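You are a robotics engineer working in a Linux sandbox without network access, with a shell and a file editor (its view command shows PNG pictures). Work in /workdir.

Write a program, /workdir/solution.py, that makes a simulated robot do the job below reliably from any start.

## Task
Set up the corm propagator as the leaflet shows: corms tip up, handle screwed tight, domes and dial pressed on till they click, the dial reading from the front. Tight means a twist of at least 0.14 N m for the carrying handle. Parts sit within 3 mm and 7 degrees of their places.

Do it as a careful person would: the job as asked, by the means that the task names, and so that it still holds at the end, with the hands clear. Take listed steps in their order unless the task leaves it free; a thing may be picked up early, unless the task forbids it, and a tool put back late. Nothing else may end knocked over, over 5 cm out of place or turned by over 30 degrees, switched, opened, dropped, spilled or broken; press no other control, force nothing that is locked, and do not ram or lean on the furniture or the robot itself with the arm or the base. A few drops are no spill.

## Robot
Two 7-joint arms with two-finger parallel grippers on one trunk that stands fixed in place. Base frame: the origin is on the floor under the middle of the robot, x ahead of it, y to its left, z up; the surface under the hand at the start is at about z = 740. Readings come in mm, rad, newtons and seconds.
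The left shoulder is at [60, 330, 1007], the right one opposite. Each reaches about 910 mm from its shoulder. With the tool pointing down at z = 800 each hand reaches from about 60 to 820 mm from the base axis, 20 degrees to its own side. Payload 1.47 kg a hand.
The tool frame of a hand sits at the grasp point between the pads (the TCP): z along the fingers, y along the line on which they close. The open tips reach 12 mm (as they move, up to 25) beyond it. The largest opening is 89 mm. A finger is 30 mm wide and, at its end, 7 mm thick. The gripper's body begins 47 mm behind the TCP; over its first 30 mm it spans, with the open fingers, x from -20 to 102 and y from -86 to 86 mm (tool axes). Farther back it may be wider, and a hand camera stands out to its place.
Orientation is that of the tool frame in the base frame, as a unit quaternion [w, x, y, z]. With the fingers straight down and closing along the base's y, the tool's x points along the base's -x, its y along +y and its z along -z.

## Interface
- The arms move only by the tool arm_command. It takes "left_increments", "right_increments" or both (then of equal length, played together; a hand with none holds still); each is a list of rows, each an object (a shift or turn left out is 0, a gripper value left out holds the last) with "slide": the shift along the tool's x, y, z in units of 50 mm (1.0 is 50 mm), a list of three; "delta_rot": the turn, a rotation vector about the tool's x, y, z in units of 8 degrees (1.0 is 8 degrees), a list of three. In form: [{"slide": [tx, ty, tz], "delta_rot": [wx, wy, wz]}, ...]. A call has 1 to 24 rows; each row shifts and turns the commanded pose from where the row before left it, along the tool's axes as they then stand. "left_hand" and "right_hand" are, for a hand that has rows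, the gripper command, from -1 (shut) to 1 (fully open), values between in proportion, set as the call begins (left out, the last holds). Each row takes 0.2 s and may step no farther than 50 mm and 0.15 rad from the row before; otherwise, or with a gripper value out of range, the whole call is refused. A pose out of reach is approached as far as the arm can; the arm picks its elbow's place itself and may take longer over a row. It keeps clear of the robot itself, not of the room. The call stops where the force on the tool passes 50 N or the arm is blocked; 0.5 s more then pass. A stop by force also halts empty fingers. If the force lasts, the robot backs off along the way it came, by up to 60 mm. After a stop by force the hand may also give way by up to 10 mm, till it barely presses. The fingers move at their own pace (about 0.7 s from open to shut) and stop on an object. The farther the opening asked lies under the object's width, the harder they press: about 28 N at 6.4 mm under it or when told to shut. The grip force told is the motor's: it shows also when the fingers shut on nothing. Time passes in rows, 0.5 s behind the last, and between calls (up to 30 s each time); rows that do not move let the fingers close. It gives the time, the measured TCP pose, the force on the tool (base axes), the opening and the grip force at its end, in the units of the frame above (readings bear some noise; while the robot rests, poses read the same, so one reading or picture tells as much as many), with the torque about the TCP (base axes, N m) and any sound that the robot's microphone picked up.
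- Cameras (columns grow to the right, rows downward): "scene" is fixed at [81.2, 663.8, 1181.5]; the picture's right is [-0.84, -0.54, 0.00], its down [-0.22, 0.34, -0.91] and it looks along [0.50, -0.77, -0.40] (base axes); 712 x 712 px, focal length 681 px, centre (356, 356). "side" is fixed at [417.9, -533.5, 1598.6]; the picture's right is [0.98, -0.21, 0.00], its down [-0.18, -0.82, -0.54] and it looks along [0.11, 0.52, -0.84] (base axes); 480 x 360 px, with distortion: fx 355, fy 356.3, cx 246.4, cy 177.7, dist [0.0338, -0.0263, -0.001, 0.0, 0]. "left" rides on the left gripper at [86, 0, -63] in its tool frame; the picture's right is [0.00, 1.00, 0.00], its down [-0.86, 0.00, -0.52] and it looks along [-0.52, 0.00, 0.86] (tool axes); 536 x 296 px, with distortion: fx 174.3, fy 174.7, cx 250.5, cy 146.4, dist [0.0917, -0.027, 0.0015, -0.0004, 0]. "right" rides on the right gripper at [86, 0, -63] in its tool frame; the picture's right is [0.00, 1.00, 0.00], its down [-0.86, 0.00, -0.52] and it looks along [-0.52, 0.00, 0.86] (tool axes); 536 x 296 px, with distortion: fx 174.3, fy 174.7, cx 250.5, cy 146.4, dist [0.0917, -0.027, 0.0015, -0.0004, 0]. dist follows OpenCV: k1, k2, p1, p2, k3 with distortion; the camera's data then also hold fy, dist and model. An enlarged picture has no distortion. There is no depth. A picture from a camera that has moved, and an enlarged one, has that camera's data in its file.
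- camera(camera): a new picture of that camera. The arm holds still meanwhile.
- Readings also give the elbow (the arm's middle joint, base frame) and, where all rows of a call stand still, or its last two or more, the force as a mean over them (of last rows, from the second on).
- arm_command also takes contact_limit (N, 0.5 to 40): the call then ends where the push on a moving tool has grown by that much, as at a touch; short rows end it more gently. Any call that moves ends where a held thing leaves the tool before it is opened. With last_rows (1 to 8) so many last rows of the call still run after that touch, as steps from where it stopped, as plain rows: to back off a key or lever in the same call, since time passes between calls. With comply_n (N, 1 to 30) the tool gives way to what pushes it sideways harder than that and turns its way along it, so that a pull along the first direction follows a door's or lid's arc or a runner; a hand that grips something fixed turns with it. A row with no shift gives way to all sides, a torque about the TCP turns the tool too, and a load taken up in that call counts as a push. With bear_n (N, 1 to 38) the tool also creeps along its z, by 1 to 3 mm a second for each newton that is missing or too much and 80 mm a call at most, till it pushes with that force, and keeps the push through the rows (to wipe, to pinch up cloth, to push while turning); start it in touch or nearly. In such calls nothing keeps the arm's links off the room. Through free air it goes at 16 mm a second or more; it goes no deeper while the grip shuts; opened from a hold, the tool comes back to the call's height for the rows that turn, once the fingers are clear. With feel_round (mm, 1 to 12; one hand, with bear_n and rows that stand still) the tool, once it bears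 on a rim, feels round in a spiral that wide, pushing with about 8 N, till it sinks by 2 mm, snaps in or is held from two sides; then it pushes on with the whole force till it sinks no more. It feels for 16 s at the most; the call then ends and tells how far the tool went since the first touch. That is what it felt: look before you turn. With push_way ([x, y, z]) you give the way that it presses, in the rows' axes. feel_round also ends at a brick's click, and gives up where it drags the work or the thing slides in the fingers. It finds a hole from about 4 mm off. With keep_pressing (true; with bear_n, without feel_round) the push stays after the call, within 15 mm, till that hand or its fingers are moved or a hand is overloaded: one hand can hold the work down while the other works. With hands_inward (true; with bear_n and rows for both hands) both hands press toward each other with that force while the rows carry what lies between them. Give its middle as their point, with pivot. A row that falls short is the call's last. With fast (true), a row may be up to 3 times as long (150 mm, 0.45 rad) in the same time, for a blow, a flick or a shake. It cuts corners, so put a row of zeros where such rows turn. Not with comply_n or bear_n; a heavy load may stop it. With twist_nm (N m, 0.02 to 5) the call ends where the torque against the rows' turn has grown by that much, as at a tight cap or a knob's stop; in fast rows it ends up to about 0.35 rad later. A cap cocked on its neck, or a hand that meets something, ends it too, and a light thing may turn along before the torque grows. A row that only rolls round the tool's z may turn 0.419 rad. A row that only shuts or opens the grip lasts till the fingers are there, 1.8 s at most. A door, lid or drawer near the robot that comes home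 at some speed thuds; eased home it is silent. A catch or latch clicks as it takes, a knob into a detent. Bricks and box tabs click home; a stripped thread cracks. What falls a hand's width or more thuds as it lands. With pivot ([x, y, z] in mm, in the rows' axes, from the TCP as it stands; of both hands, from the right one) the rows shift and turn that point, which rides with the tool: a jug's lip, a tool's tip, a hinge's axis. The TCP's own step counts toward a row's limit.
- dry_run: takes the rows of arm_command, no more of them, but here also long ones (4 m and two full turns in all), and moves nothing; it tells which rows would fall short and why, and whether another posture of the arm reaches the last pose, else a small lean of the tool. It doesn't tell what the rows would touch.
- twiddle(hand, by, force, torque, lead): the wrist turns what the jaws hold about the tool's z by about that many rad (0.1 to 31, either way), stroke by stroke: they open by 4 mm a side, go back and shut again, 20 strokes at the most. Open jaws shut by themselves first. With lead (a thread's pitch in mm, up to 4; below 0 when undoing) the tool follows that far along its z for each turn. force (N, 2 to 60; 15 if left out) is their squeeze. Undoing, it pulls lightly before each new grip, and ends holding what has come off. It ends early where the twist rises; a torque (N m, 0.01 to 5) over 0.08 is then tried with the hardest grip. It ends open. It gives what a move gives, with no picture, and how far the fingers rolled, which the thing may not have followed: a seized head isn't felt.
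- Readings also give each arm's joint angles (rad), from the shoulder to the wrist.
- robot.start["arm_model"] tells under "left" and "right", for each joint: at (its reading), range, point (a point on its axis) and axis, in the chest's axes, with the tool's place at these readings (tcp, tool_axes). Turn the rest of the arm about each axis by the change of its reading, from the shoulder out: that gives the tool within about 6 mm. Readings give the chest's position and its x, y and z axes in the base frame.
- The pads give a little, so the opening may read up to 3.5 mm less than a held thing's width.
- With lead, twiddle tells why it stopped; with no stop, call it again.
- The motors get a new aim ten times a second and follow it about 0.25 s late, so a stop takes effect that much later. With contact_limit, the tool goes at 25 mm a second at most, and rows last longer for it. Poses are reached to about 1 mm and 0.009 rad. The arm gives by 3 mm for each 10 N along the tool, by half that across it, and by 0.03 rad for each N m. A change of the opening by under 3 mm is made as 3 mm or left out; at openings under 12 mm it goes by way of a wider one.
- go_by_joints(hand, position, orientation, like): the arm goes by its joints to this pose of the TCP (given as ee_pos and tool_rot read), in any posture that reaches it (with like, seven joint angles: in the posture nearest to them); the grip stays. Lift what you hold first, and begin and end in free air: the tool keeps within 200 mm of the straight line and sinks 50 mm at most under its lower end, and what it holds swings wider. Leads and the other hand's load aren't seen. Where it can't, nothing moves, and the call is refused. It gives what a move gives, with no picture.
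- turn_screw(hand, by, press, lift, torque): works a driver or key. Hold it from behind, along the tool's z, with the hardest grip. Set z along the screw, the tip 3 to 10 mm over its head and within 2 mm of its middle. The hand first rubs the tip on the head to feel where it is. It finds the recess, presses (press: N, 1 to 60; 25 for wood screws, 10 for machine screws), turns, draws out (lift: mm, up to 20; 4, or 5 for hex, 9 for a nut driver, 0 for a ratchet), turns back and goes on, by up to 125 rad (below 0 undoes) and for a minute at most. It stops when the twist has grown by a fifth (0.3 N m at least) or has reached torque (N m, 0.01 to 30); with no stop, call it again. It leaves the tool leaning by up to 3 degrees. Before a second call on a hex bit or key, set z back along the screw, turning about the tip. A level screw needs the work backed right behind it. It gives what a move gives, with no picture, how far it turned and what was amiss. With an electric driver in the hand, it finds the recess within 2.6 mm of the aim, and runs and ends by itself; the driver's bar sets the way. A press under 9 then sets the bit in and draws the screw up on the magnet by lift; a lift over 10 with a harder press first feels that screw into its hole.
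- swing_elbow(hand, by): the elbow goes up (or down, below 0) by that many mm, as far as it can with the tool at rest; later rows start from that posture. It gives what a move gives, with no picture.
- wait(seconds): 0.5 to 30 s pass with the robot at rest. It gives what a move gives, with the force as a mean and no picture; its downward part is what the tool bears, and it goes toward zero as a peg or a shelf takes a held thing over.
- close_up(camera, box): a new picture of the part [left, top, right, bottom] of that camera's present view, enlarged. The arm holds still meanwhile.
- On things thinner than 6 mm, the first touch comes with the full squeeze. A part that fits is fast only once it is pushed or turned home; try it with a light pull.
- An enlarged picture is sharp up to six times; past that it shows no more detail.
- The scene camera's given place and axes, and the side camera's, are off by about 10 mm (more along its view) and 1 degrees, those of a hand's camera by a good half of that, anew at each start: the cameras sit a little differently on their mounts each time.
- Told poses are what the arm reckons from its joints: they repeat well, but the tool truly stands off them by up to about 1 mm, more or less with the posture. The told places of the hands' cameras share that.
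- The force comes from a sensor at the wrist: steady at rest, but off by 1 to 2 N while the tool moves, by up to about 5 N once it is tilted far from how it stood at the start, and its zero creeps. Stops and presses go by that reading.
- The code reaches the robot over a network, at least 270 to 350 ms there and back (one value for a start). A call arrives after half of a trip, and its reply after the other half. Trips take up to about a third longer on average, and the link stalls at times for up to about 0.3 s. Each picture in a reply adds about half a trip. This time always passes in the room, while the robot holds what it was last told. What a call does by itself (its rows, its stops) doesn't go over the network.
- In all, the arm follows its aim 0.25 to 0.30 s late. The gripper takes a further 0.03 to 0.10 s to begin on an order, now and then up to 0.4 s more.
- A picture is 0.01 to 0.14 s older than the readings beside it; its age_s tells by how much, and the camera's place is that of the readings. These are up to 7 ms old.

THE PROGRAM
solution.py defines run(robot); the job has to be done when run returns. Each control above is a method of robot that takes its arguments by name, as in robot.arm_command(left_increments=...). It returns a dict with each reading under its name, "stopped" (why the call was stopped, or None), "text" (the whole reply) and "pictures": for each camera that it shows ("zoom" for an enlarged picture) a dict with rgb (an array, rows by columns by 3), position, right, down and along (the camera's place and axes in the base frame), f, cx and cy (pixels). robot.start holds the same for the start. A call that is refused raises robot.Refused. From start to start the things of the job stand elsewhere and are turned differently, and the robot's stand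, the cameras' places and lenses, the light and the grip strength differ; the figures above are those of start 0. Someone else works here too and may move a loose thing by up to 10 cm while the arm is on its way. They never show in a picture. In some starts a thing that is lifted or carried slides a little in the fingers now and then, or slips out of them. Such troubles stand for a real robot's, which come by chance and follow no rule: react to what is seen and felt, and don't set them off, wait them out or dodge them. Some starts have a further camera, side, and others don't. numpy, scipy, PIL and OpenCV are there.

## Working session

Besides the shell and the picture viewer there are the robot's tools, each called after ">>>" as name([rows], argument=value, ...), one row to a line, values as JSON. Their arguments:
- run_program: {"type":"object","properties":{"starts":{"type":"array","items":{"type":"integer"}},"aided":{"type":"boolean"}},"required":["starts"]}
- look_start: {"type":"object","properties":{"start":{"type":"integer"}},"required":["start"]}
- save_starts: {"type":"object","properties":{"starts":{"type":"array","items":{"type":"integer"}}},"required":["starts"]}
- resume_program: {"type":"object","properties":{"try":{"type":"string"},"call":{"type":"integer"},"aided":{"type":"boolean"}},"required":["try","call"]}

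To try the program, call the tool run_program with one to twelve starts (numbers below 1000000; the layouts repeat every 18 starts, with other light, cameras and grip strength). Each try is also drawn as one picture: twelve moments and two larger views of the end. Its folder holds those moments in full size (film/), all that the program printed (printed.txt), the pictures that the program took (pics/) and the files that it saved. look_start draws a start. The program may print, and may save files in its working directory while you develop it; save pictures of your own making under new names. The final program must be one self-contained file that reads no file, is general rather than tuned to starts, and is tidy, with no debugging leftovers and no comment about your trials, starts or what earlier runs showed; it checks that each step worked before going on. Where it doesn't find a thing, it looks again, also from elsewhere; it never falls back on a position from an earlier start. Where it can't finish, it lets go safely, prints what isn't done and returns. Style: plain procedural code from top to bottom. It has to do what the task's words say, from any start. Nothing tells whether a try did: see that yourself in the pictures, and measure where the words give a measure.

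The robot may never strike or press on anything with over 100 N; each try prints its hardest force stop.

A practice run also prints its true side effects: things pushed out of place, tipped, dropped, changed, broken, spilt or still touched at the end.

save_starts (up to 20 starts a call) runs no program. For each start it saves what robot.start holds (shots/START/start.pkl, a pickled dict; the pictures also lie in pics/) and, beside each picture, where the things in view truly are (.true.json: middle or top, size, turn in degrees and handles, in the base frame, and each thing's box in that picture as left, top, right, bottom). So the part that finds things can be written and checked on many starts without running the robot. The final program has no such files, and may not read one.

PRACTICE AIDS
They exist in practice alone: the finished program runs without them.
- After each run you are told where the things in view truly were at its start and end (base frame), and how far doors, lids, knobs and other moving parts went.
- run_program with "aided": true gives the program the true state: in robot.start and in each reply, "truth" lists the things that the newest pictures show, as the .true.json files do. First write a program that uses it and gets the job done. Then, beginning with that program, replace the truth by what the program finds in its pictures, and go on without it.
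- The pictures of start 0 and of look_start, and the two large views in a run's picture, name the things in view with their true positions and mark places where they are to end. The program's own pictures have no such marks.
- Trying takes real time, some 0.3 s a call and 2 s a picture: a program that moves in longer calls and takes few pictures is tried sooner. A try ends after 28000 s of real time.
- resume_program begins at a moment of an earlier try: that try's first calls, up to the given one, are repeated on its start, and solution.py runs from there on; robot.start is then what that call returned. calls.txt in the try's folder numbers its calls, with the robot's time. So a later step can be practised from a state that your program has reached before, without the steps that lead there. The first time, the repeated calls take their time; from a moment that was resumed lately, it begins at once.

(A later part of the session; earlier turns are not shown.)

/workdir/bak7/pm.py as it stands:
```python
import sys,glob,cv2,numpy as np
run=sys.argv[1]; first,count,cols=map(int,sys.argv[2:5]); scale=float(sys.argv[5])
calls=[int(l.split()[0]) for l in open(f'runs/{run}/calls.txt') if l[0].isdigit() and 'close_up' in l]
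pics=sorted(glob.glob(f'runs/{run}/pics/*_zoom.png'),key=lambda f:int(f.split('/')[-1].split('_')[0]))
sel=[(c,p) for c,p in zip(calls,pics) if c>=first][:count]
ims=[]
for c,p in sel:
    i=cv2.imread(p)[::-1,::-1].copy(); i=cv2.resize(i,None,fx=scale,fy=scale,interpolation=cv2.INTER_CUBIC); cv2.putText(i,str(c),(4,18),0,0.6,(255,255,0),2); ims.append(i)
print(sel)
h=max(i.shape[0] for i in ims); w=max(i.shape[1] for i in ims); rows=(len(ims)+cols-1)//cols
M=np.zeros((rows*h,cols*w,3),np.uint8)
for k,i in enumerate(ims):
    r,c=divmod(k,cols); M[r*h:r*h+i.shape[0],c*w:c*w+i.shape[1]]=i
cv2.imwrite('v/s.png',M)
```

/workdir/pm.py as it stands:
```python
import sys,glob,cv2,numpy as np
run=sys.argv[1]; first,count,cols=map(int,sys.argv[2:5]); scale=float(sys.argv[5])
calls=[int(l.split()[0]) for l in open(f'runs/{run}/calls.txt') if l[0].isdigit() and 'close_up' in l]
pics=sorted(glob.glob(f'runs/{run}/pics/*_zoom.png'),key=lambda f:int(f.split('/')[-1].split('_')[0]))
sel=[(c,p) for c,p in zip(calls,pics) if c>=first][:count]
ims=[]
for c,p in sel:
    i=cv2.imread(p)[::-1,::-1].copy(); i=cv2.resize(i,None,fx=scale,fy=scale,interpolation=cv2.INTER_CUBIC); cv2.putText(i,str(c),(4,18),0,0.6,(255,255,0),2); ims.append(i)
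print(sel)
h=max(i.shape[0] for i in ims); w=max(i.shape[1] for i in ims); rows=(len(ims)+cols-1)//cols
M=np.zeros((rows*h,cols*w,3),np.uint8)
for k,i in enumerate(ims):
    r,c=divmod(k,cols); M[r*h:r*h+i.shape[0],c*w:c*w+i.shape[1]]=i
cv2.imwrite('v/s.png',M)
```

>>> run_program(starts=[102,103,104,105,106,107,1008,1009,1010,1011,1012,1013], aided=false)

```text
start 102: the program ran to its end; ended at 1495 s after 695 calls; force stops 0; side effects: none; picture: runs/058_start102/film.png
truly, at the start (base frame, mm): propagator base middle [656.0, 66.0, 756.0], turned -93.0 degrees; green cup middle [619.0, 422.0, 762.0], turned -84.0 degrees; dark corm middle [524.0, 445.0, 761.0], turned -84.0 degrees; black corm label middle [510.0, -135.0, 769.0], turned -90.0 degrees; green cup middle [628.0, 332.0, 762.0], turned -84.0 degrees; pale corm middle [529.0, 393.0, 761.0], turned -84.0 degrees; white corm label middle [553.0, -135.0, 769.0], turned -90.0 degrees; green cup middle [701.0, 430.0, 762.0], turned -84.0 degrees; dark corm middle [540.0, 290.0, 761.0], turned -84.0 degrees; black corm label middle [510.0, -200.0, 769.0], turned -90.0 degrees; green cup middle [708.0, 317.0, 762.0], turned 99.0 degrees; pale corm middle [534.0, 342.0, 761.0], turned -84.0 degrees; white corm label middle [553.0, -200.0, 769.0], turned -90.0 degrees; clear dome middle [627.0, -165.0, 770.0], turned -90.0 degrees; clear dome middle [627.0, -255.0, 770.0], turned -90.0 degrees; clear dome middle [710.0, -165.0, 770.0], turned -90.0 degrees
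truly, at the end (base frame, mm): propagator base middle [562.0, 50.0, 756.0], turned -89.0 degrees; green cup middle [618.0, 97.0, 774.0], turned 108.0 degrees; dark corm middle [618.0, 97.0, 798.0], turned 47.0 degrees; black corm label middle [617.0, 151.0, 781.0], turned -89.0 degrees; green cup middle [620.0, 7.0, 774.0], turned 16.0 degrees; pale corm middle [537.0, 5.0, 798.0], turned -132.0 degrees; white corm label middle [621.0, -49.0, 781.0], turned -89.0 degrees; green cup middle [536.0, 5.0, 774.0], turned -74.0 degrees; dark corm middle [535.0, 95.0, 798.0], turned -84.0 degrees; black corm label middle [533.0, 150.0, 781.0], turned -89.0 degrees; green cup middle [534.0, 95.0, 774.0], turned 160.0 degrees; pale corm middle [620.0, 7.0, 798.0], turned 0.0 degrees; white corm label middle [537.0, -51.0, 781.0], turned -89.0 degrees; clear dome middle [618.0, 97.0, 812.0], turned -68.0 degrees; clear dome middle [534.0, 95.0, 812.0], turned -84.0 degrees; clear dome middle [536.0, 5.0, 812.0], turned -59.0 degrees
All parts are fitted.

start 103: the program ran to its end; ended at 1318 s after 618 calls; force stops 0; side effects: none; picture: runs/058_start103/film.png
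truly, at the start (base frame, mm): propagator base middle [640.0, 84.0, 756.0], turned -98.0 degrees; green cup middle [626.0, 410.0, 762.0], turned -88.0 degrees; dark corm middle [533.0, 440.0, 761.0], turned -88.0 degrees; black corm label middle [510.0, -135.0, 769.0], turned -90.0 degrees; green cup middle [625.0, 297.0, 762.0], turned 114.0 degrees; pale corm middle [535.0, 388.0, 761.0], turned -88.0 degrees; white corm label middle [553.0, -135.0, 769.0], turned -90.0 degrees; green cup middle [709.0, 412.0, 762.0], turned -88.0 degrees; dark corm middle [538.0, 284.0, 761.0], turned -88.0 degrees; black corm label middle [510.0, -200.0, 769.0], turned -90.0 degrees; green cup middle [733.0, 338.0, 762.0], turned -112.0 degrees; pale corm middle [536.0, 336.0, 761.0], turned -88.0 degrees; white corm label middle [553.0, -200.0, 769.0], turned -90.0 degrees; clear dome middle [627.0, -165.0, 770.0], turned -90.0 degrees; clear dome middle [627.0, -255.0, 770.0], turned -90.0 degrees; clear dome middle [710.0, -165.0, 770.0], turned -90.0 degrees
truly, at the end (base frame, mm): propagator base middle [563.0, 50.0, 756.0], turned -89.0 degrees; green cup middle [622.0, 7.0, 774.0], turned 3.0 degrees; dark corm middle [619.0, 97.0, 798.0], turned 43.0 degrees; black corm label middle [618.0, 152.0, 781.0], turned -89.0 degrees; green cup middle [537.0, 5.0, 774.0], turned 115.0 degrees; pale corm middle [538.0, 5.0, 798.0], turned -137.0 degrees; white corm label middle [623.0, -48.0, 781.0], turned -89.0 degrees; green cup middle [619.0, 97.0, 774.0], turned 93.0 degrees; dark corm middle [536.0, 95.0, 798.0], turned -49.0 degrees; black corm label middle [535.0, 149.0, 781.0], turned -89.0 degrees; green cup middle [536.0, 95.0, 774.0], turned 138.0 degrees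; pale corm middle [622.0, 7.0, 798.0], turned -7.0 degrees; white corm label middle [539.0, -51.0, 781.0], turned -89.0 degrees; clear dome middle [619.0, 97.0, 812.0], turned -69.0 degrees; clear dome middle [536.0, 95.0, 812.0], turned -80.0 degrees; clear dome middle [537.0, 5.0, 812.0], turned -48.0 degrees
All parts are fitted.

start 104: the program ran to its end; ended at 1326 s after 598 calls; force stops 0; side effects: none; picture: runs/058_start104/film.png
truly, at the start (base frame, mm): propagator base middle [619.0, -29.0, 756.0], turned 79.0 degrees; green cup middle [567.0, 319.0, 762.0], turned -86.0 degrees; dark corm middle [473.0, 345.0, 761.0], turned -86.0 degrees; black corm label middle [460.0, -235.0, 769.0], turned -90.0 degrees; green cup middle [565.0, 252.0, 762.0], turned 89.0 degrees; pale corm middle [477.0, 293.0, 761.0], turned -86.0 degrees; white corm label middle [503.0, -235.0, 769.0], turned -90.0 degrees; green cup middle [650.0, 325.0, 762.0], turned -86.0 degrees; dark corm middle [485.0, 189.0, 761.0], turned -86.0 degrees; black corm label middle [460.0, -300.0, 769.0], turned -90.0 degrees; green cup middle [680.0, 187.0, 762.0], turned 28.0 degrees; pale corm middle [481.0, 241.0, 761.0], turned -86.0 degrees; white corm label middle [503.0, -300.0, 769.0], turned -90.0 degrees; clear dome middle [564.0, -275.0, 770.0], turned -123.0 degrees; clear dome middle [577.0, -355.0, 770.0], turned -90.0 degrees; clear dome middle [660.0, -265.0, 770.0], turned -90.0 degrees
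truly, at the end (base frame, mm): propagator base middle [539.0, -2.0, 756.0], turned -91.0 degrees; green cup middle [597.0, 42.0, 774.0], turned 83.0 degrees; dark corm middle [514.0, 44.0, 798.0], turned -55.0 degrees; black corm label middle [513.0, 99.0, 781.0], turned -91.0 degrees; green cup middle [512.0, -46.0, 774.0], turned 119.0 degrees; pale corm middle [597.0, -48.0, 798.0], turned 4.0 degrees; white corm label middle [511.0, -101.0, 781.0], turned -91.0 degrees; green cup middle [596.0, -47.0, 774.0], turned 4.0 degrees; dark corm middle [598.0, 42.0, 798.0], turned -157.0 degrees; black corm label middle [597.0, 97.0, 781.0], turned -91.0 degrees; green cup middle [513.0, 43.0, 774.0], turned -71.0 degrees; pale corm middle [513.0, -47.0, 798.0], turned -86.0 degrees; white corm label middle [594.0, -102.0, 781.0], turned -91.0 degrees; clear dome middle [596.0, -47.0, 812.0], turned -114.0 degrees; clear dome middle [513.0, 43.0, 812.0], turned -70.0 degrees; clear dome middle [597.0, 42.0, 812.0], turned -62.0 degrees
All parts are fitted.

start 105: the program ran to its end; ended at 1248 s after 596 calls; force stops 0; side effects: none; picture: runs/058_start105/film.png
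truly, at the start (base frame, mm): propagator base middle [646.0, -34.0, 756.0], turned -93.0 degrees; green cup middle [625.0, 310.0, 762.0], turned -85.0 degrees; dark corm middle [531.0, 335.0, 761.0], turned -85.0 degrees; black corm label middle [510.0, -235.0, 769.0], turned -90.0 degrees; green cup middle [633.0, 220.0, 762.0], turned -85.0 degrees; pale corm middle [536.0, 283.0, 761.0], turned -85.0 degrees; white corm label middle [553.0, -235.0, 769.0], turned -90.0 degrees; green cup middle [708.0, 317.0, 762.0], turned -85.0 degrees; dark corm middle [545.0, 179.0, 761.0], turned -85.0 degrees; black corm label middle [510.0, -300.0, 769.0], turned -90.0 degrees; green cup middle [720.0, 186.0, 762.0], turned 118.0 degrees; pale corm middle [540.0, 231.0, 761.0], turned -85.0 degrees; white corm label middle [553.0, -300.0, 769.0], turned -90.0 degrees; clear dome middle [627.0, -265.0, 770.0], turned -90.0 degrees; clear dome middle [627.0, -355.0, 770.0], turned -90.0 degrees; clear dome middle [710.0, -265.0, 770.0], turned -90.0 degrees
truly, at the end (base frame, mm): propagator base middle [561.0, -5.0, 756.0], turned -91.0 degrees; green cup middle [534.0, -49.0, 774.0], turned -63.0 degrees; dark corm middle [619.0, 40.0, 798.0], turned 43.0 degrees; black corm label middle [535.0, 96.0, 781.0], turned -90.0 degrees; green cup middle [618.0, -50.0, 774.0], turned 24.0 degrees; pale corm middle [618.0, -49.0, 798.0], turned 4.0 degrees; white corm label middle [532.0, -104.0, 781.0], turned -91.0 degrees; green cup middle [619.0, 41.0, 774.0], turned 112.0 degrees; dark corm middle [535.0, 41.0, 798.0], turned -55.0 degrees; black corm label middle [618.0, 95.0, 781.0], turned -91.0 degrees; green cup middle [535.0, 41.0, 774.0], turned 89.0 degrees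; pale corm middle [534.0, -50.0, 798.0], turned -84.0 degrees; white corm label middle [616.0, -105.0, 781.0], turned -91.0 degrees; clear dome middle [618.0, -50.0, 812.0], turned -81.0 degrees; clear dome middle [535.0, 41.0, 812.0], turned -70.0 degrees; clear dome middle [619.0, 41.0, 812.0], turned -61.0 degrees
All parts are fitted.

start 106: the program ran to its end; ended at 1269 s after 599 calls; force stops 0; side effects: none; picture: runs/058_start106/film.png
truly, at the start (base frame, mm): propagator base middle [612.0, -25.0, 756.0], turned -88.0 degrees; green cup middle [576.0, 303.0, 762.0], turned -90.0 degrees; dark corm middle [484.0, 335.0, 761.0], turned -90.0 degrees; black corm label middle [460.0, -235.0, 769.0], turned -90.0 degrees; green cup middle [577.0, 213.0, 762.0], turned -90.0 degrees; pale corm middle [484.0, 283.0, 761.0], turned -90.0 degrees; white corm label middle [503.0, -235.0, 769.0], turned -90.0 degrees; green cup middle [659.0, 303.0, 762.0], turned -90.0 degrees; dark corm middle [485.0, 179.0, 761.0], turned -90.0 degrees; black corm label middle [460.0, -300.0, 769.0], turned -90.0 degrees; green cup middle [646.0, 193.0, 762.0], turned 27.0 degrees; pale corm middle [485.0, 231.0, 761.0], turned -90.0 degrees; white corm label middle [503.0, -300.0, 769.0], turned -90.0 degrees; clear dome middle [579.0, -254.0, 770.0], turned 77.0 degrees; clear dome middle [595.0, -344.0, 770.0], turned 97.0 degrees; clear dome middle [660.0, -265.0, 770.0], turned -90.0 degrees
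truly, at the end (base frame, mm): propagator base middle [544.0, -2.0, 756.0], turned -92.0 degrees; green cup middle [516.0, -46.0, 774.0], turned -71.0 degrees; dark corm middle [519.0, 44.0, 798.0], turned -62.0 degrees; black corm label middle [520.0, 98.0, 781.0], turned -91.0 degrees; green cup middle [601.0, -48.0, 774.0], turned 20.0 degrees; pale corm middle [601.0, -48.0, 798.0], turned -10.0 degrees; white corm label middle [515.0, -101.0, 781.0], turned -92.0 degrees; green cup middle [602.0, 42.0, 774.0], turned 108.0 degrees; dark corm middle [603.0, 40.0, 798.0], turned 158.0 degrees; black corm label middle [603.0, 96.0, 781.0], turned -92.0 degrees; green cup middle [519.0, 44.0, 774.0], turned 94.0 degrees; pale corm middle [516.0, -46.0, 798.0], turned -81.0 degrees; white corm label middle [597.0, -103.0, 781.0], turned -92.0 degrees; clear dome middle [601.0, -48.0, 812.0], turned 87.0 degrees; clear dome middle [519.0, 44.0, 812.0], turned 114.0 degrees; clear dome middle [602.0, 42.0, 812.0], turned -62.0 degrees
All parts are fitted.

start 107: the program ran to its end; ended at 1294 s after 620 calls; force stops 0; side effects: none; picture: runs/058_start107/film.png
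truly, at the start (base frame, mm): propagator base middle [578.0, 69.0, 756.0], turned -177.0 degrees; green cup middle [559.0, 408.0, 762.0], turned -85.0 degrees; dark corm middle [465.0, 433.0, 761.0], turned -85.0 degrees; black corm label middle [460.0, -135.0, 769.0], turned -90.0 degrees; green cup middle [567.0, 318.0, 762.0], turned -85.0 degrees; pale corm middle [469.0, 381.0, 761.0], turned -85.0 degrees; white corm label middle [503.0, -135.0, 769.0], turned -90.0 degrees; green cup middle [642.0, 415.0, 762.0], turned -85.0 degrees; dark corm middle [478.0, 277.0, 761.0], turned -85.0 degrees; black corm label middle [460.0, -200.0, 769.0], turned -90.0 degrees; green cup middle [658.0, 289.0, 762.0], turned -115.0 degrees; pale corm middle [474.0, 329.0, 761.0], turned -85.0 degrees; white corm label middle [503.0, -200.0, 769.0], turned -90.0 degrees; clear dome middle [577.0, -165.0, 770.0], turned -90.0 degrees; clear dome middle [577.0, -255.0, 770.0], turned -90.0 degrees; clear dome middle [660.0, -165.0, 770.0], turned -90.0 degrees
truly, at the end (base frame, mm): propagator base middle [538.0, 49.0, 756.0], turned -91.0 degrees; green cup middle [595.0, 4.0, 774.0], turned 4.0 degrees; dark corm middle [594.0, 93.0, 798.0], turned 52.0 degrees; black corm label middle [597.0, 149.0, 781.0], turned -91.0 degrees; green cup middle [595.0, 94.0, 774.0], turned 114.0 degrees; pale corm middle [511.0, 5.0, 798.0], turned -136.0 degrees; white corm label middle [594.0, -51.0, 781.0], turned -91.0 degrees; green cup middle [510.0, 5.0, 774.0], turned -76.0 degrees; dark corm middle [511.0, 95.0, 798.0], turned -56.0 degrees; black corm label middle [512.0, 150.0, 781.0], turned -91.0 degrees; green cup middle [512.0, 95.0, 774.0], turned -61.0 degrees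; pale corm middle [594.0, 5.0, 798.0], turned -6.0 degrees; white corm label middle [510.0, -50.0, 781.0], turned -91.0 degrees; clear dome middle [512.0, 95.0, 812.0], turned -90.0 degrees; clear dome middle [510.0, 5.0, 812.0], turned -61.0 degrees; clear dome middle [595.0, 94.0, 812.0], turned -70.0 degrees
All parts are fitted.

start 1008: the program ran to its end; ended at 1309 s after 607 calls; force stops 0; side effects: none; picture: runs/058_start1008/film.png
truly, at the start (base frame, mm): propagator base middle [578.0, -25.0, 756.0], turned 28.0 degrees; green cup middle [578.0, 317.0, 762.0], turned -90.0 degrees; dark corm middle [487.0, 350.0, 761.0], turned -90.0 degrees; black corm label middle [460.0, -235.0, 769.0], turned -90.0 degrees; green cup middle [578.0, 227.0, 762.0], turned -90.0 degrees; pale corm middle [486.0, 298.0, 761.0], turned -90.0 degrees; white corm label middle [503.0, -235.0, 769.0], turned -90.0 degrees; green cup middle [661.0, 316.0, 762.0], turned -90.0 degrees; dark corm middle [486.0, 194.0, 761.0], turned -90.0 degrees; black corm label middle [460.0, -300.0, 769.0], turned -90.0 degrees; green cup middle [684.0, 238.0, 762.0], turned -108.0 degrees; pale corm middle [486.0, 246.0, 761.0], turned -90.0 degrees; white corm label middle [503.0, -300.0, 769.0], turned -90.0 degrees; clear dome middle [577.0, -265.0, 770.0], turned -90.0 degrees; clear dome middle [577.0, -355.0, 770.0], turned -90.0 degrees; clear dome middle [675.0, -248.0, 770.0], turned -169.0 degrees
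truly, at the end (base frame, mm): propagator base middle [536.0, -2.0, 756.0], turned -91.0 degrees; green cup middle [594.0, 42.0, 774.0], turned 108.0 degrees; dark corm middle [510.0, 45.0, 798.0], turned -57.0 degrees; black corm label middle [510.0, 99.0, 781.0], turned -91.0 degrees; green cup middle [592.0, -47.0, 774.0], turned 9.0 degrees; pale corm middle [508.0, -46.0, 798.0], turned -91.0 degrees; white corm label middle [506.0, -102.0, 781.0], turned -91.0 degrees; green cup middle [508.0, -47.0, 774.0], turned -80.0 degrees; dark corm middle [594.0, 42.0, 798.0], turned 159.0 degrees; black corm label middle [594.0, 97.0, 781.0], turned -91.0 degrees; green cup middle [509.0, 44.0, 774.0], turned 155.0 degrees; pale corm middle [592.0, -47.0, 798.0], turned 0.0 degrees; white corm label middle [592.0, -102.0, 781.0], turned -91.0 degrees; clear dome middle [594.0, 42.0, 812.0], turned -61.0 degrees; clear dome middle [592.0, -47.0, 812.0], turned -70.0 degrees; clear dome middle [508.0, -47.0, 812.0], turned -148.0 degrees
All parts are fitted.

start 1009: the program ran to its end; ended at 1301 s after 589 calls; force stops 0; side effects: none; picture: runs/058_start1009/film.png
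truly, at the start (base frame, mm): propagator base middle [544.0, 86.0, 756.0], turned 82.0 degrees; green cup middle [527.0, 415.0, 762.0], turned -90.0 degrees; dark corm middle [435.0, 448.0, 761.0], turned -90.0 degrees; black corm label middle [410.0, -135.0, 769.0], turned -90.0 degrees; green cup middle [527.0, 325.0, 762.0], turned -90.0 degrees; pale corm middle [435.0, 396.0, 761.0], turned -90.0 degrees; white corm label middle [453.0, -135.0, 769.0], turned -90.0 degrees; green cup middle [610.0, 415.0, 762.0], turned -90.0 degrees; dark corm middle [435.0, 292.0, 761.0], turned -90.0 degrees; black corm label middle [410.0, -200.0, 769.0], turned -90.0 degrees; green cup middle [620.0, 346.0, 762.0], turned 5.0 degrees; pale corm middle [435.0, 344.0, 761.0], turned -90.0 degrees; white corm label middle [453.0, -200.0, 769.0], turned -90.0 degrees; clear dome middle [523.0, -181.0, 770.0], turned -69.0 degrees; clear dome middle [527.0, -255.0, 770.0], turned -90.0 degrees; clear dome middle [605.0, -156.0, 770.0], turned -15.0 degrees
truly, at the end (base frame, mm): propagator base middle [522.0, 51.0, 756.0], turned -90.0 degrees; green cup middle [579.0, 7.0, 774.0], turned -1.0 degrees; dark corm middle [580.0, 96.0, 798.0], turned -81.0 degrees; black corm label middle [580.0, 150.0, 781.0], turned -90.0 degrees; green cup middle [580.0, 96.0, 774.0], turned 109.0 degrees; pale corm middle [496.0, 6.0, 798.0], turned -141.0 degrees; white corm label middle [577.0, -50.0, 781.0], turned -90.0 degrees; green cup middle [495.0, 7.0, 774.0], turned -161.0 degrees; dark corm middle [496.0, 97.0, 798.0], turned -50.0 degrees; black corm label middle [495.0, 152.0, 781.0], turned -91.0 degrees; green cup middle [496.0, 97.0, 774.0], turned -24.0 degrees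; pale corm middle [579.0, 6.0, 798.0], turned -11.0 degrees; white corm label middle [496.0, -49.0, 781.0], turned -90.0 degrees; clear dome middle [496.0, 97.0, 812.0], turned -69.0 degrees; clear dome middle [495.0, 7.0, 812.0], turned -61.0 degrees; clear dome middle [579.0, 96.0, 812.0], turned 4.0 degrees
All parts are fitted.

start 1010: the program ran to its end; ended at 1290 s after 597 calls; force stops 0; side effects: none; picture: runs/058_start1010/film.png
truly, at the start (base frame, mm): propagator base middle [602.0, 18.0, 756.0], turned -92.0 degrees; green cup middle [561.0, 369.0, 762.0], turned -93.0 degrees; dark corm middle [471.0, 407.0, 761.0], turned -93.0 degrees; black corm label middle [460.0, -185.0, 769.0], turned -90.0 degrees; green cup middle [574.0, 245.0, 762.0], turned 79.0 degrees; pale corm middle [468.0, 355.0, 761.0], turned -93.0 degrees; white corm label middle [503.0, -185.0, 769.0], turned -90.0 degrees; green cup middle [644.0, 365.0, 762.0], turned -93.0 degrees; dark corm middle [463.0, 251.0, 761.0], turned -93.0 degrees; black corm label middle [460.0, -250.0, 769.0], turned -90.0 degrees; green cup middle [648.0, 224.0, 762.0], turned 101.0 degrees; pale corm middle [466.0, 303.0, 761.0], turned -93.0 degrees; white corm label middle [503.0, -250.0, 769.0], turned -90.0 degrees; clear dome middle [577.0, -215.0, 770.0], turned -90.0 degrees; clear dome middle [577.0, -305.0, 770.0], turned -90.0 degrees; clear dome middle [660.0, -215.0, 770.0], turned -90.0 degrees
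truly, at the end (base frame, mm): propagator base middle [540.0, 1.0, 756.0], turned -90.0 degrees; green cup middle [598.0, -43.0, 774.0], turned -2.0 degrees; dark corm middle [513.0, 47.0, 798.0], turned -63.0 degrees; black corm label middle [515.0, 101.0, 781.0], turned -90.0 degrees; green cup middle [514.0, -43.0, 774.0], turned 111.0 degrees; pale corm middle [598.0, -43.0, 798.0], turned -12.0 degrees; white corm label middle [597.0, -98.0, 781.0], turned -90.0 degrees; green cup middle [598.0, 47.0, 774.0], turned 106.0 degrees; dark corm middle [597.0, 47.0, 798.0], turned 67.0 degrees; black corm label middle [597.0, 101.0, 781.0], turned -90.0 degrees; green cup middle [514.0, 47.0, 774.0], turned 171.0 degrees; pale corm middle [515.0, -43.0, 798.0], turned -130.0 degrees; white corm label middle [514.0, -98.0, 781.0], turned -91.0 degrees; clear dome middle [514.0, 47.0, 812.0], turned -82.0 degrees; clear dome middle [514.0, -43.0, 812.0], turned -59.0 degrees; clear dome middle [598.0, 47.0, 812.0], turned -60.0 degrees
All parts are fitted.

start 1011: the program ran to its end; ended at 2318 s after 1113 calls; force stops 0; side effects: none; picture: runs/058_start1011/film.png
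truly, at the start (base frame, mm): propagator base middle [627.0, -72.0, 756.0], turned 98.0 degrees; green cup middle [613.0, 276.0, 762.0], turned -82.0 degrees; dark corm middle [518.0, 295.0, 761.0], turned -82.0 degrees; black corm label middle [510.0, -285.0, 769.0], turned -90.0 degrees; green cup middle [643.0, 146.0, 762.0], turned -57.0 degrees; pale corm middle [525.0, 244.0, 761.0], turned -82.0 degrees; white corm label middle [553.0, -285.0, 769.0], turned -90.0 degrees; green cup middle [696.0, 288.0, 762.0], turned -82.0 degrees; dark corm middle [540.0, 141.0, 761.0], turned -82.0 degrees; black corm label middle [510.0, -350.0, 769.0], turned -90.0 degrees; green cup middle [708.0, 199.0, 762.0], turned -82.0 degrees; pale corm middle [533.0, 193.0, 761.0], turned -82.0 degrees; white corm label middle [553.0, -350.0, 769.0], turned -90.0 degrees; clear dome middle [632.0, -333.0, 770.0], turned 8.0 degrees; clear dome middle [627.0, -405.0, 770.0], turned -90.0 degrees; clear dome middle [710.0, -315.0, 770.0], turned -90.0 degrees
truly, at the end (base frame, mm): propagator base middle [570.0, -46.0, 756.0], turned -96.0 degrees; green cup middle [632.0, -7.0, 774.0], turned 122.0 degrees; dark corm middle [548.0, 2.0, 798.0], turned -65.0 degrees; black corm label middle [448.0, 193.0, 749.0], turned -105.0 degrees; green cup middle [623.0, -96.0, 774.0], turned -24.0 degrees; pale corm middle [540.0, -88.0, 798.0], turned -91.0 degrees; white corm label middle [553.0, -285.0, 769.0], turned -90.0 degrees; green cup middle [548.0, 1.0, 774.0], turned -26.0 degrees; dark corm middle [631.0, -7.0, 798.0], turned 153.0 degrees; black corm label middle [638.0, 48.0, 781.0], turned -96.0 degrees; green cup middle [539.0, -88.0, 774.0], turned -58.0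 degrees; pale corm middle [624.0, -97.0, 798.0], turned 30.0 degrees; white corm label middle [553.0, -350.0, 769.0], turned -90.0 degrees; clear dome middle [623.0, -96.0, 812.0], turned 22.0 degrees; clear dome middle [632.0, -7.0, 812.0], turned -53.0 degrees; clear dome middle [548.0, 1.0, 812.0], turned -75.0 degrees
Stopped: a black label has gone astray and wasn't found
Not done: black label, white label, black label, white label

start 1012: the program ran to its end; ended at 1346 s after 616 calls; force stops 0; side effects: none; picture: runs/058_start1012/film.png
truly, at the start (base frame, mm): propagator base middle [740.0, -29.0, 756.0], turned -90.0 degrees; green cup middle [674.0, 311.0, 762.0], turned -87.0 degrees; dark corm middle [581.0, 338.0, 761.0], turned -87.0 degrees; black corm label middle [560.0, -235.0, 769.0], turned -90.0 degrees; green cup middle [679.0, 221.0, 762.0], turned -87.0 degrees; pale corm middle [584.0, 286.0, 761.0], turned -87.0 degrees; white corm label middle [603.0, -235.0, 769.0], turned -90.0 degrees; green cup middle [757.0, 315.0, 762.0], turned -87.0 degrees; dark corm middle [590.0, 183.0, 761.0], turned -87.0 degrees; black corm label middle [560.0, -300.0, 769.0], turned -90.0 degrees; green cup middle [762.0, 226.0, 762.0], turned -87.0 degrees; pale corm middle [587.0, 235.0, 761.0], turned -87.0 degrees; white corm label middle [603.0, -300.0, 769.0], turned -90.0 degrees; clear dome middle [677.0, -265.0, 770.0], turned -90.0 degrees; clear dome middle [677.0, -355.0, 770.0], turned -90.0 degrees; clear dome middle [760.0, -265.0, 770.0], turned -90.0 degrees
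truly, at the end (base frame, mm): propagator base middle [602.0, -4.0, 756.0], turned -91.0 degrees; green cup middle [661.0, 40.0, 774.0], turned 121.0 degrees; dark corm middle [660.0, 39.0, 798.0], turned 45.0 degrees; black corm label middle [576.0, 96.0, 781.0], turned -91.0 degrees; green cup middle [659.0, -49.0, 774.0], turned -117.0 degrees; pale corm middle [574.0, -48.0, 798.0], turned -86.0 degrees; white corm label middle [572.0, -103.0, 781.0], turned -91.0 degrees; green cup middle [577.0, 42.0, 774.0], turned 163.0 degrees; dark corm middle [576.0, 41.0, 798.0], turned -55.0 degrees; black corm label middle [661.0, 95.0, 781.0], turned -91.0 degrees; green cup middle [575.0, -48.0, 774.0], turned -26.0 degrees; pale corm middle [659.0, -50.0, 798.0], turned 32.0 degrees; white corm label middle [656.0, -106.0, 781.0], turned -91.0 degrees; clear dome middle [659.0, -49.0, 812.0], turned -81.0 degrees; clear dome middle [577.0, 42.0, 812.0], turned -71.0 degrees; clear dome middle [661.0, 40.0, 812.0], turned -62.0 degrees
All parts are fitted.

start 1013: the program ran to its end; ended at 1376 s after 640 calls; force stops 0; side effects: none; picture: runs/058_start1013/film.png
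truly, at the start (base frame, mm): propagator base middle [676.0, 135.0, 756.0], turned -84.0 degrees; green cup middle [677.0, 465.0, 762.0], turned -90.0 degrees; dark corm middle [585.0, 498.0, 761.0], turned -90.0 degrees; black corm label middle [560.0, -85.0, 769.0], turned -90.0 degrees; green cup middle [677.0, 375.0, 762.0], turned -90.0 degrees; pale corm middle [585.0, 446.0, 761.0], turned -90.0 degrees; white corm label middle [603.0, -85.0, 769.0], turned -90.0 degrees; green cup middle [760.0, 465.0, 762.0], turned -90.0 degrees; dark corm middle [585.0, 342.0, 761.0], turned -90.0 degrees; black corm label middle [560.0, -150.0, 769.0], turned -90.0 degrees; green cup middle [781.0, 325.0, 762.0], turned -28.0 degrees; pale corm middle [585.0, 394.0, 761.0], turned -90.0 degrees; white corm label middle [603.0, -150.0, 769.0], turned -90.0 degrees; clear dome middle [685.0, -103.0, 770.0], turned -77.0 degrees; clear dome middle [677.0, -205.0, 770.0], turned -90.0 degrees; clear dome middle [760.0, -115.0, 770.0], turned -90.0 degrees
truly, at the end (base frame, mm): propagator base middle [572.0, 96.0, 756.0], turned -90.0 degrees; green cup middle [630.0, 140.0, 774.0], turned 99.0 degrees; dark corm middle [546.0, 141.0, 798.0], turned -61.0 degrees; black corm label middle [631.0, 196.0, 781.0], turned -91.0 degrees; green cup middle [630.0, 50.0, 774.0], turned 8.0 degrees; pale corm middle [630.0, 51.0, 798.0], turned -22.0 degrees; white corm label middle [628.0, -5.0, 781.0], turned -91.0 degrees; green cup middle [545.0, 51.0, 774.0], turned -51.0 degrees; dark corm middle [630.0, 141.0, 798.0], turned 68.0 degrees; black corm label middle [545.0, 196.0, 781.0], turned -90.0 degrees; green cup middle [546.0, 141.0, 774.0], turned -130.0 degrees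; pale corm middle [545.0, 51.0, 798.0], turned -141.0 degrees; white corm label middle [543.0, -4.0, 781.0], turned -90.0 degrees; clear dome middle [630.0, 50.0, 812.0], turned -78.0 degrees; clear dome middle [630.0, 140.0, 812.0], turned -176.0 degrees; clear dome middle [545.0, 51.0, 812.0], turned -71.0 degrees
All parts are fitted.
```

View /workdir/runs/058_start1011/film.png

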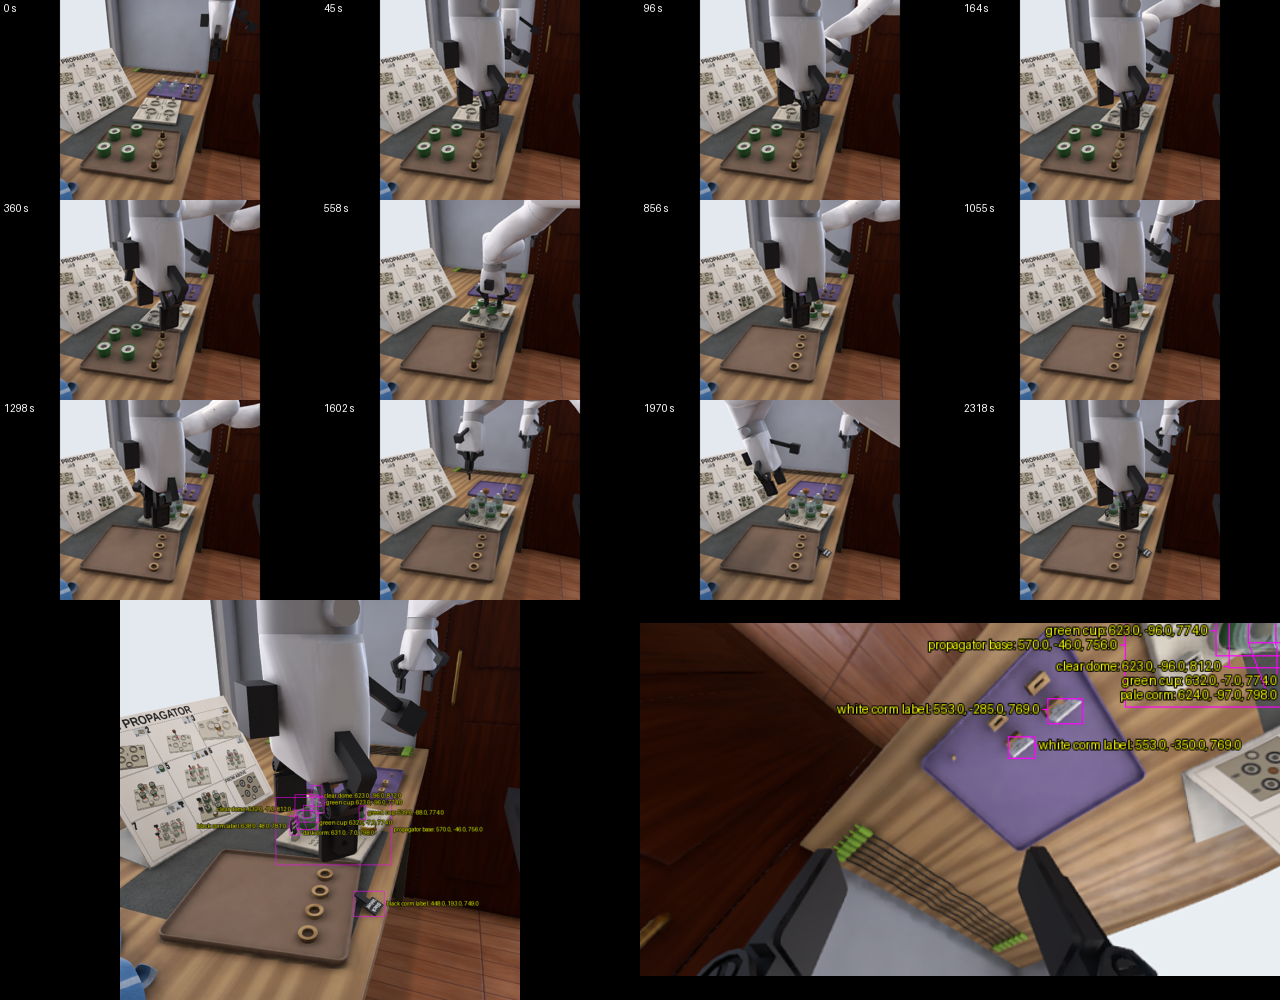

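```bash
cd /workdir; awk '$1>=440' runs/058_start1011/calls.txt | awk '$4=="close_up"||$4=="camera" {printf "%s:%d ", $1,$2} END{print ""}'; sed -n '/^def run/,$p' p8_run.py | head -5; cat p8_run.py
```

```text
446:963 447:965 460:991 464:997 468:1005 477:1025 478:1027 489:1050 493:1056 497:1063 509:1092 510:1093 523:1118 525:1121 529:1128 533:1138 537:1145 540:1154 543:1162 548:1172 553:1182 568:1215 569:1216 577:1229 578:1231 588:1247 589:1248 598:1263 599:1264 610:1282 611:1284 620:1298 621:1299 632:1317 633:1319 642:1333 643:1334 652:1348 653:1350 663:1366 664:1367 675:1387 676:1388 699:1434 702:1439 705:1443 710:1452 715:1475 718:1479 723:1488 743:1531 746:1536 749:1541 752:1550 755:1555 758:1560 774:1609 775:1610 784:1625 785:1626 796:1644 797:1645 808:1665 813:1677 816:1681 821:1689 826:1701 831:1708 836:1716 841:1740 846:1747 851:1755 871:1802 874:1806 879:1815 884:1836 889:1844 894:1852 908:1883 911:1887 916:1895 921:1919 924:1923 929:1931 934:1944 939:1951 944:1959 949:1971 952:1975 957:1983 962:2006 965:2010 970:2018 975:2031 978:2035 983:2043 990:2059 995:2066 1000:2074 1005:2099 1008:2104 1013:2112 1018:2124 1023:2131 1028:2139 1033:2151 1036:2155 1041:2164 1046:2188 1049:2192 1054:2201 1061:2216 1064:2220 1069:2229 1074:2241 1079:2248 1084:2256 1090:2272 1093:2276 1098:2284 1103:2296 1106:2300 1111:2309 
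def run(robot):
    begin(robot)
    todo = seats()
    if "ASTRAY" in globals(): todo[len(STATE["seated"])]["astray"] = np.array(ASTRAY, float)  #dbg
    try:


# ---------------------------------------------------------------- the job
def seats():
    """The leaflet's parts and their seats in order: the back row first, and first the side far from the tray."""
    from_left, from_right = (3, 2, 1, 0), (2, 3, 0, 1)
    steps = ([("handle", PLATE * UP), ("dial", DIAL_RING)] + [("cup", RINGS[i]) for i in from_left]
             + [("dark corm" if RINGS[i][0] < 0 else "pale corm", RINGS[i] + 25 * UP) for i in from_left]
             + [("dome", RINGS[i] + 30 * UP) for i in from_right]
             + [("black label" if SLOTS[i][0] < 0 else "white label", SLOTS[i]) for i in from_right])
    return [{"name": name, "kind": name.split()[-1], "p": p, "R": np.eye(3), "tries": 0} for name, p in steps]


def tray_of(name):
    return next(tray for tray in KIT if name in KIT[tray])


def standing(name, viewpoint):
    """The parts of that name that a new look shows standing on their tray."""
    survey(tray_of(name), viewpoint)
    return [part for part in loose() if part["name"] == name and not part.get("unseen")]


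def all_on_tray(name):
    return len(standing(name, VIEWPOINTS[0])) == left_to_seat(tray_of(name))[name]


def fetch(seat):
    """Takes a part for the seat from its tray. Tells the hand that has it and its yaw for the seat, or None."""
    name, tray = seat["name"], tray_of(seat["name"])
    for viewpoint in VIEWPOINTS[:1] + VIEWPOINTS:
        choice = plan(standing(name, viewpoint), placed(STATE["base"], seat))
        if choice and pick(*choice[:4]):
            return choice[0], choice[4]
    seat["astray"] = STATE["trays"][tray]["p"]
    STATE["loose"][tray] = [part for part in STATE["loose"][tray] if part["name"] != name]
    return None


def sits_well(hand, seat):
    """Whether a close look, or else looks from three sides, show the part right in its seat."""
    if in_seat(hand, seat):
        return True
    part = see_stray(hand, placed(STATE["base"], seat))
    return bool(part) and is_sunk(part, seat)


def check_corms():
    """Looks at the corms that stand open in their cups, and takes the first one that has been knocked off the list."""
    for seat in [seat for seat in STATE["seated"] if seat["kind"] == "corm" and not is_seated("dome", seat["p"])]:
        spot = to_world(STATE["base"], seat["p"])
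        hand = hand_for(spot)
        use(hand)
        look_from(hand, spot, 20, 0, 130, 0)
        see_base(hand, spot)
        STATE["seated"] = [other for other in STATE["seated"] if other is not seat]
        if not sits_well(hand, seat):
            seat["astray"] = spot
            return
        STATE["seated"].append(seat)


def fit_part(seat):
    """Makes one try at filling a seat, and tells whether it worked. A part that gets away is noted as astray."""
    print("=====", seat["name"], seat["p"], STATE["reply"]["time_s"])  #dbg
    if "astray" in seat:
        part = find_stray(seat["name"], seat["astray"])
        if seat["kind"] in ("cup", "corm", "label") and is_sunk(part, seat):
            return True
        taken = recover(part, seat)
    else:
        taken = fetch(seat)
    if not taken:
        return False
    hand, yaw = taken
    dev_drop(hand, seat, yaw)  #dbg
    if not insert(hand, seat, yaw):
        print("LOST" if lost(hand) else "PUT BACK", seat["name"], carried(hand)["p"].round())  #dbg
        seat["tries"] += 2 * holding(hand)
        put_down(hand)
        seat["astray"] = ARMS[hand]["p"]
        if all_on_tray(seat["name"]):
            del seat["astray"]
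        return False
    if seat["kind"] == "handle" and not tighten(hand):
        raise RuntimeError("the handle isn't tight")
    let_go(hand)
    seat["astray"] = ARMS[hand]["p"]
    if seat["kind"] == "handle" or sits_well(hand, seat):
        return True
    if seat["kind"] in CLICKING:
        print("A %s clicked home, but the picture doesn't show it straight." % seat["name"])
    return seat["kind"] in CLICKING


def look_things_over():
    if RESUME: return  #dbg
    for hand in ARMS:
        park(hand)
    for name, hand in NEAR_HAND.items():
        use(hand)
        calibrate(hand)
        find_tray(name)
    for name in ("purple tray", "brown tray"):
        survey(name, VIEWPOINTS[0])
    set_base(10)


def build(todo):
    """Fills the seats in order. After a mishap, the corms are checked before the work goes on."""
    while True:
        seat = next((seat for seat in todo if not is_seated(seat["kind"], seat["p"])), None)
        if not seat:
            return
        seat["tries"] += 1
        if seat["tries"] > 12:
            raise RuntimeError("a %s couldn't be fitted" % seat["name"])
        if "astray" not in seat: checkpoint(str(len(STATE["seated"])))  #dbg
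        set_base(30)
        if fit_part(seat):
            del seat["astray"]
            STATE["seated"].append(seat)
            if seat["kind"] == "handle":
                find_base("right")
                set_base(10)
        if seat["tries"] > 1 or "astray" in seat:
            check_corms()


def clear_hands():
    """Sets down whatever is still held and takes both hands away from the work."""
    for hand in ARMS:
        if "held" in ARMS[hand]:
            use(hand)
            put_down(hand)
    for hand in ARMS:
        park(hand)


def run(robot):
    begin(robot)
    todo = seats()
    if "ASTRAY" in globals(): todo[len(STATE["seated"])]["astray"] = np.array(ASTRAY, float)  #dbg
    try:
        look_things_over()
        build(todo)
        find_base("right")
        print("All parts are fitted.")
    except (RuntimeError, robot.Refused) as trouble:
        print("Stopped:", trouble)
        print("Not done:", ", ".join(seat["name"] for seat in todo if not is_seated(seat["kind"], seat["p"])))
    try:
        clear_hands()
    except robot.Refused as trouble:
        print("The hands couldn't be parked:", trouble)
```

```bash
cd /workdir && python3 pm.py 058_start1011 523 20 4 0.72 > /dev/null; cp v/s.png v/s1.png; python3 pm.py 058_start1011 642 20 4 0.72 > /dev/null; cp v/s.png v/s2.png
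```

```text
(no output)
```

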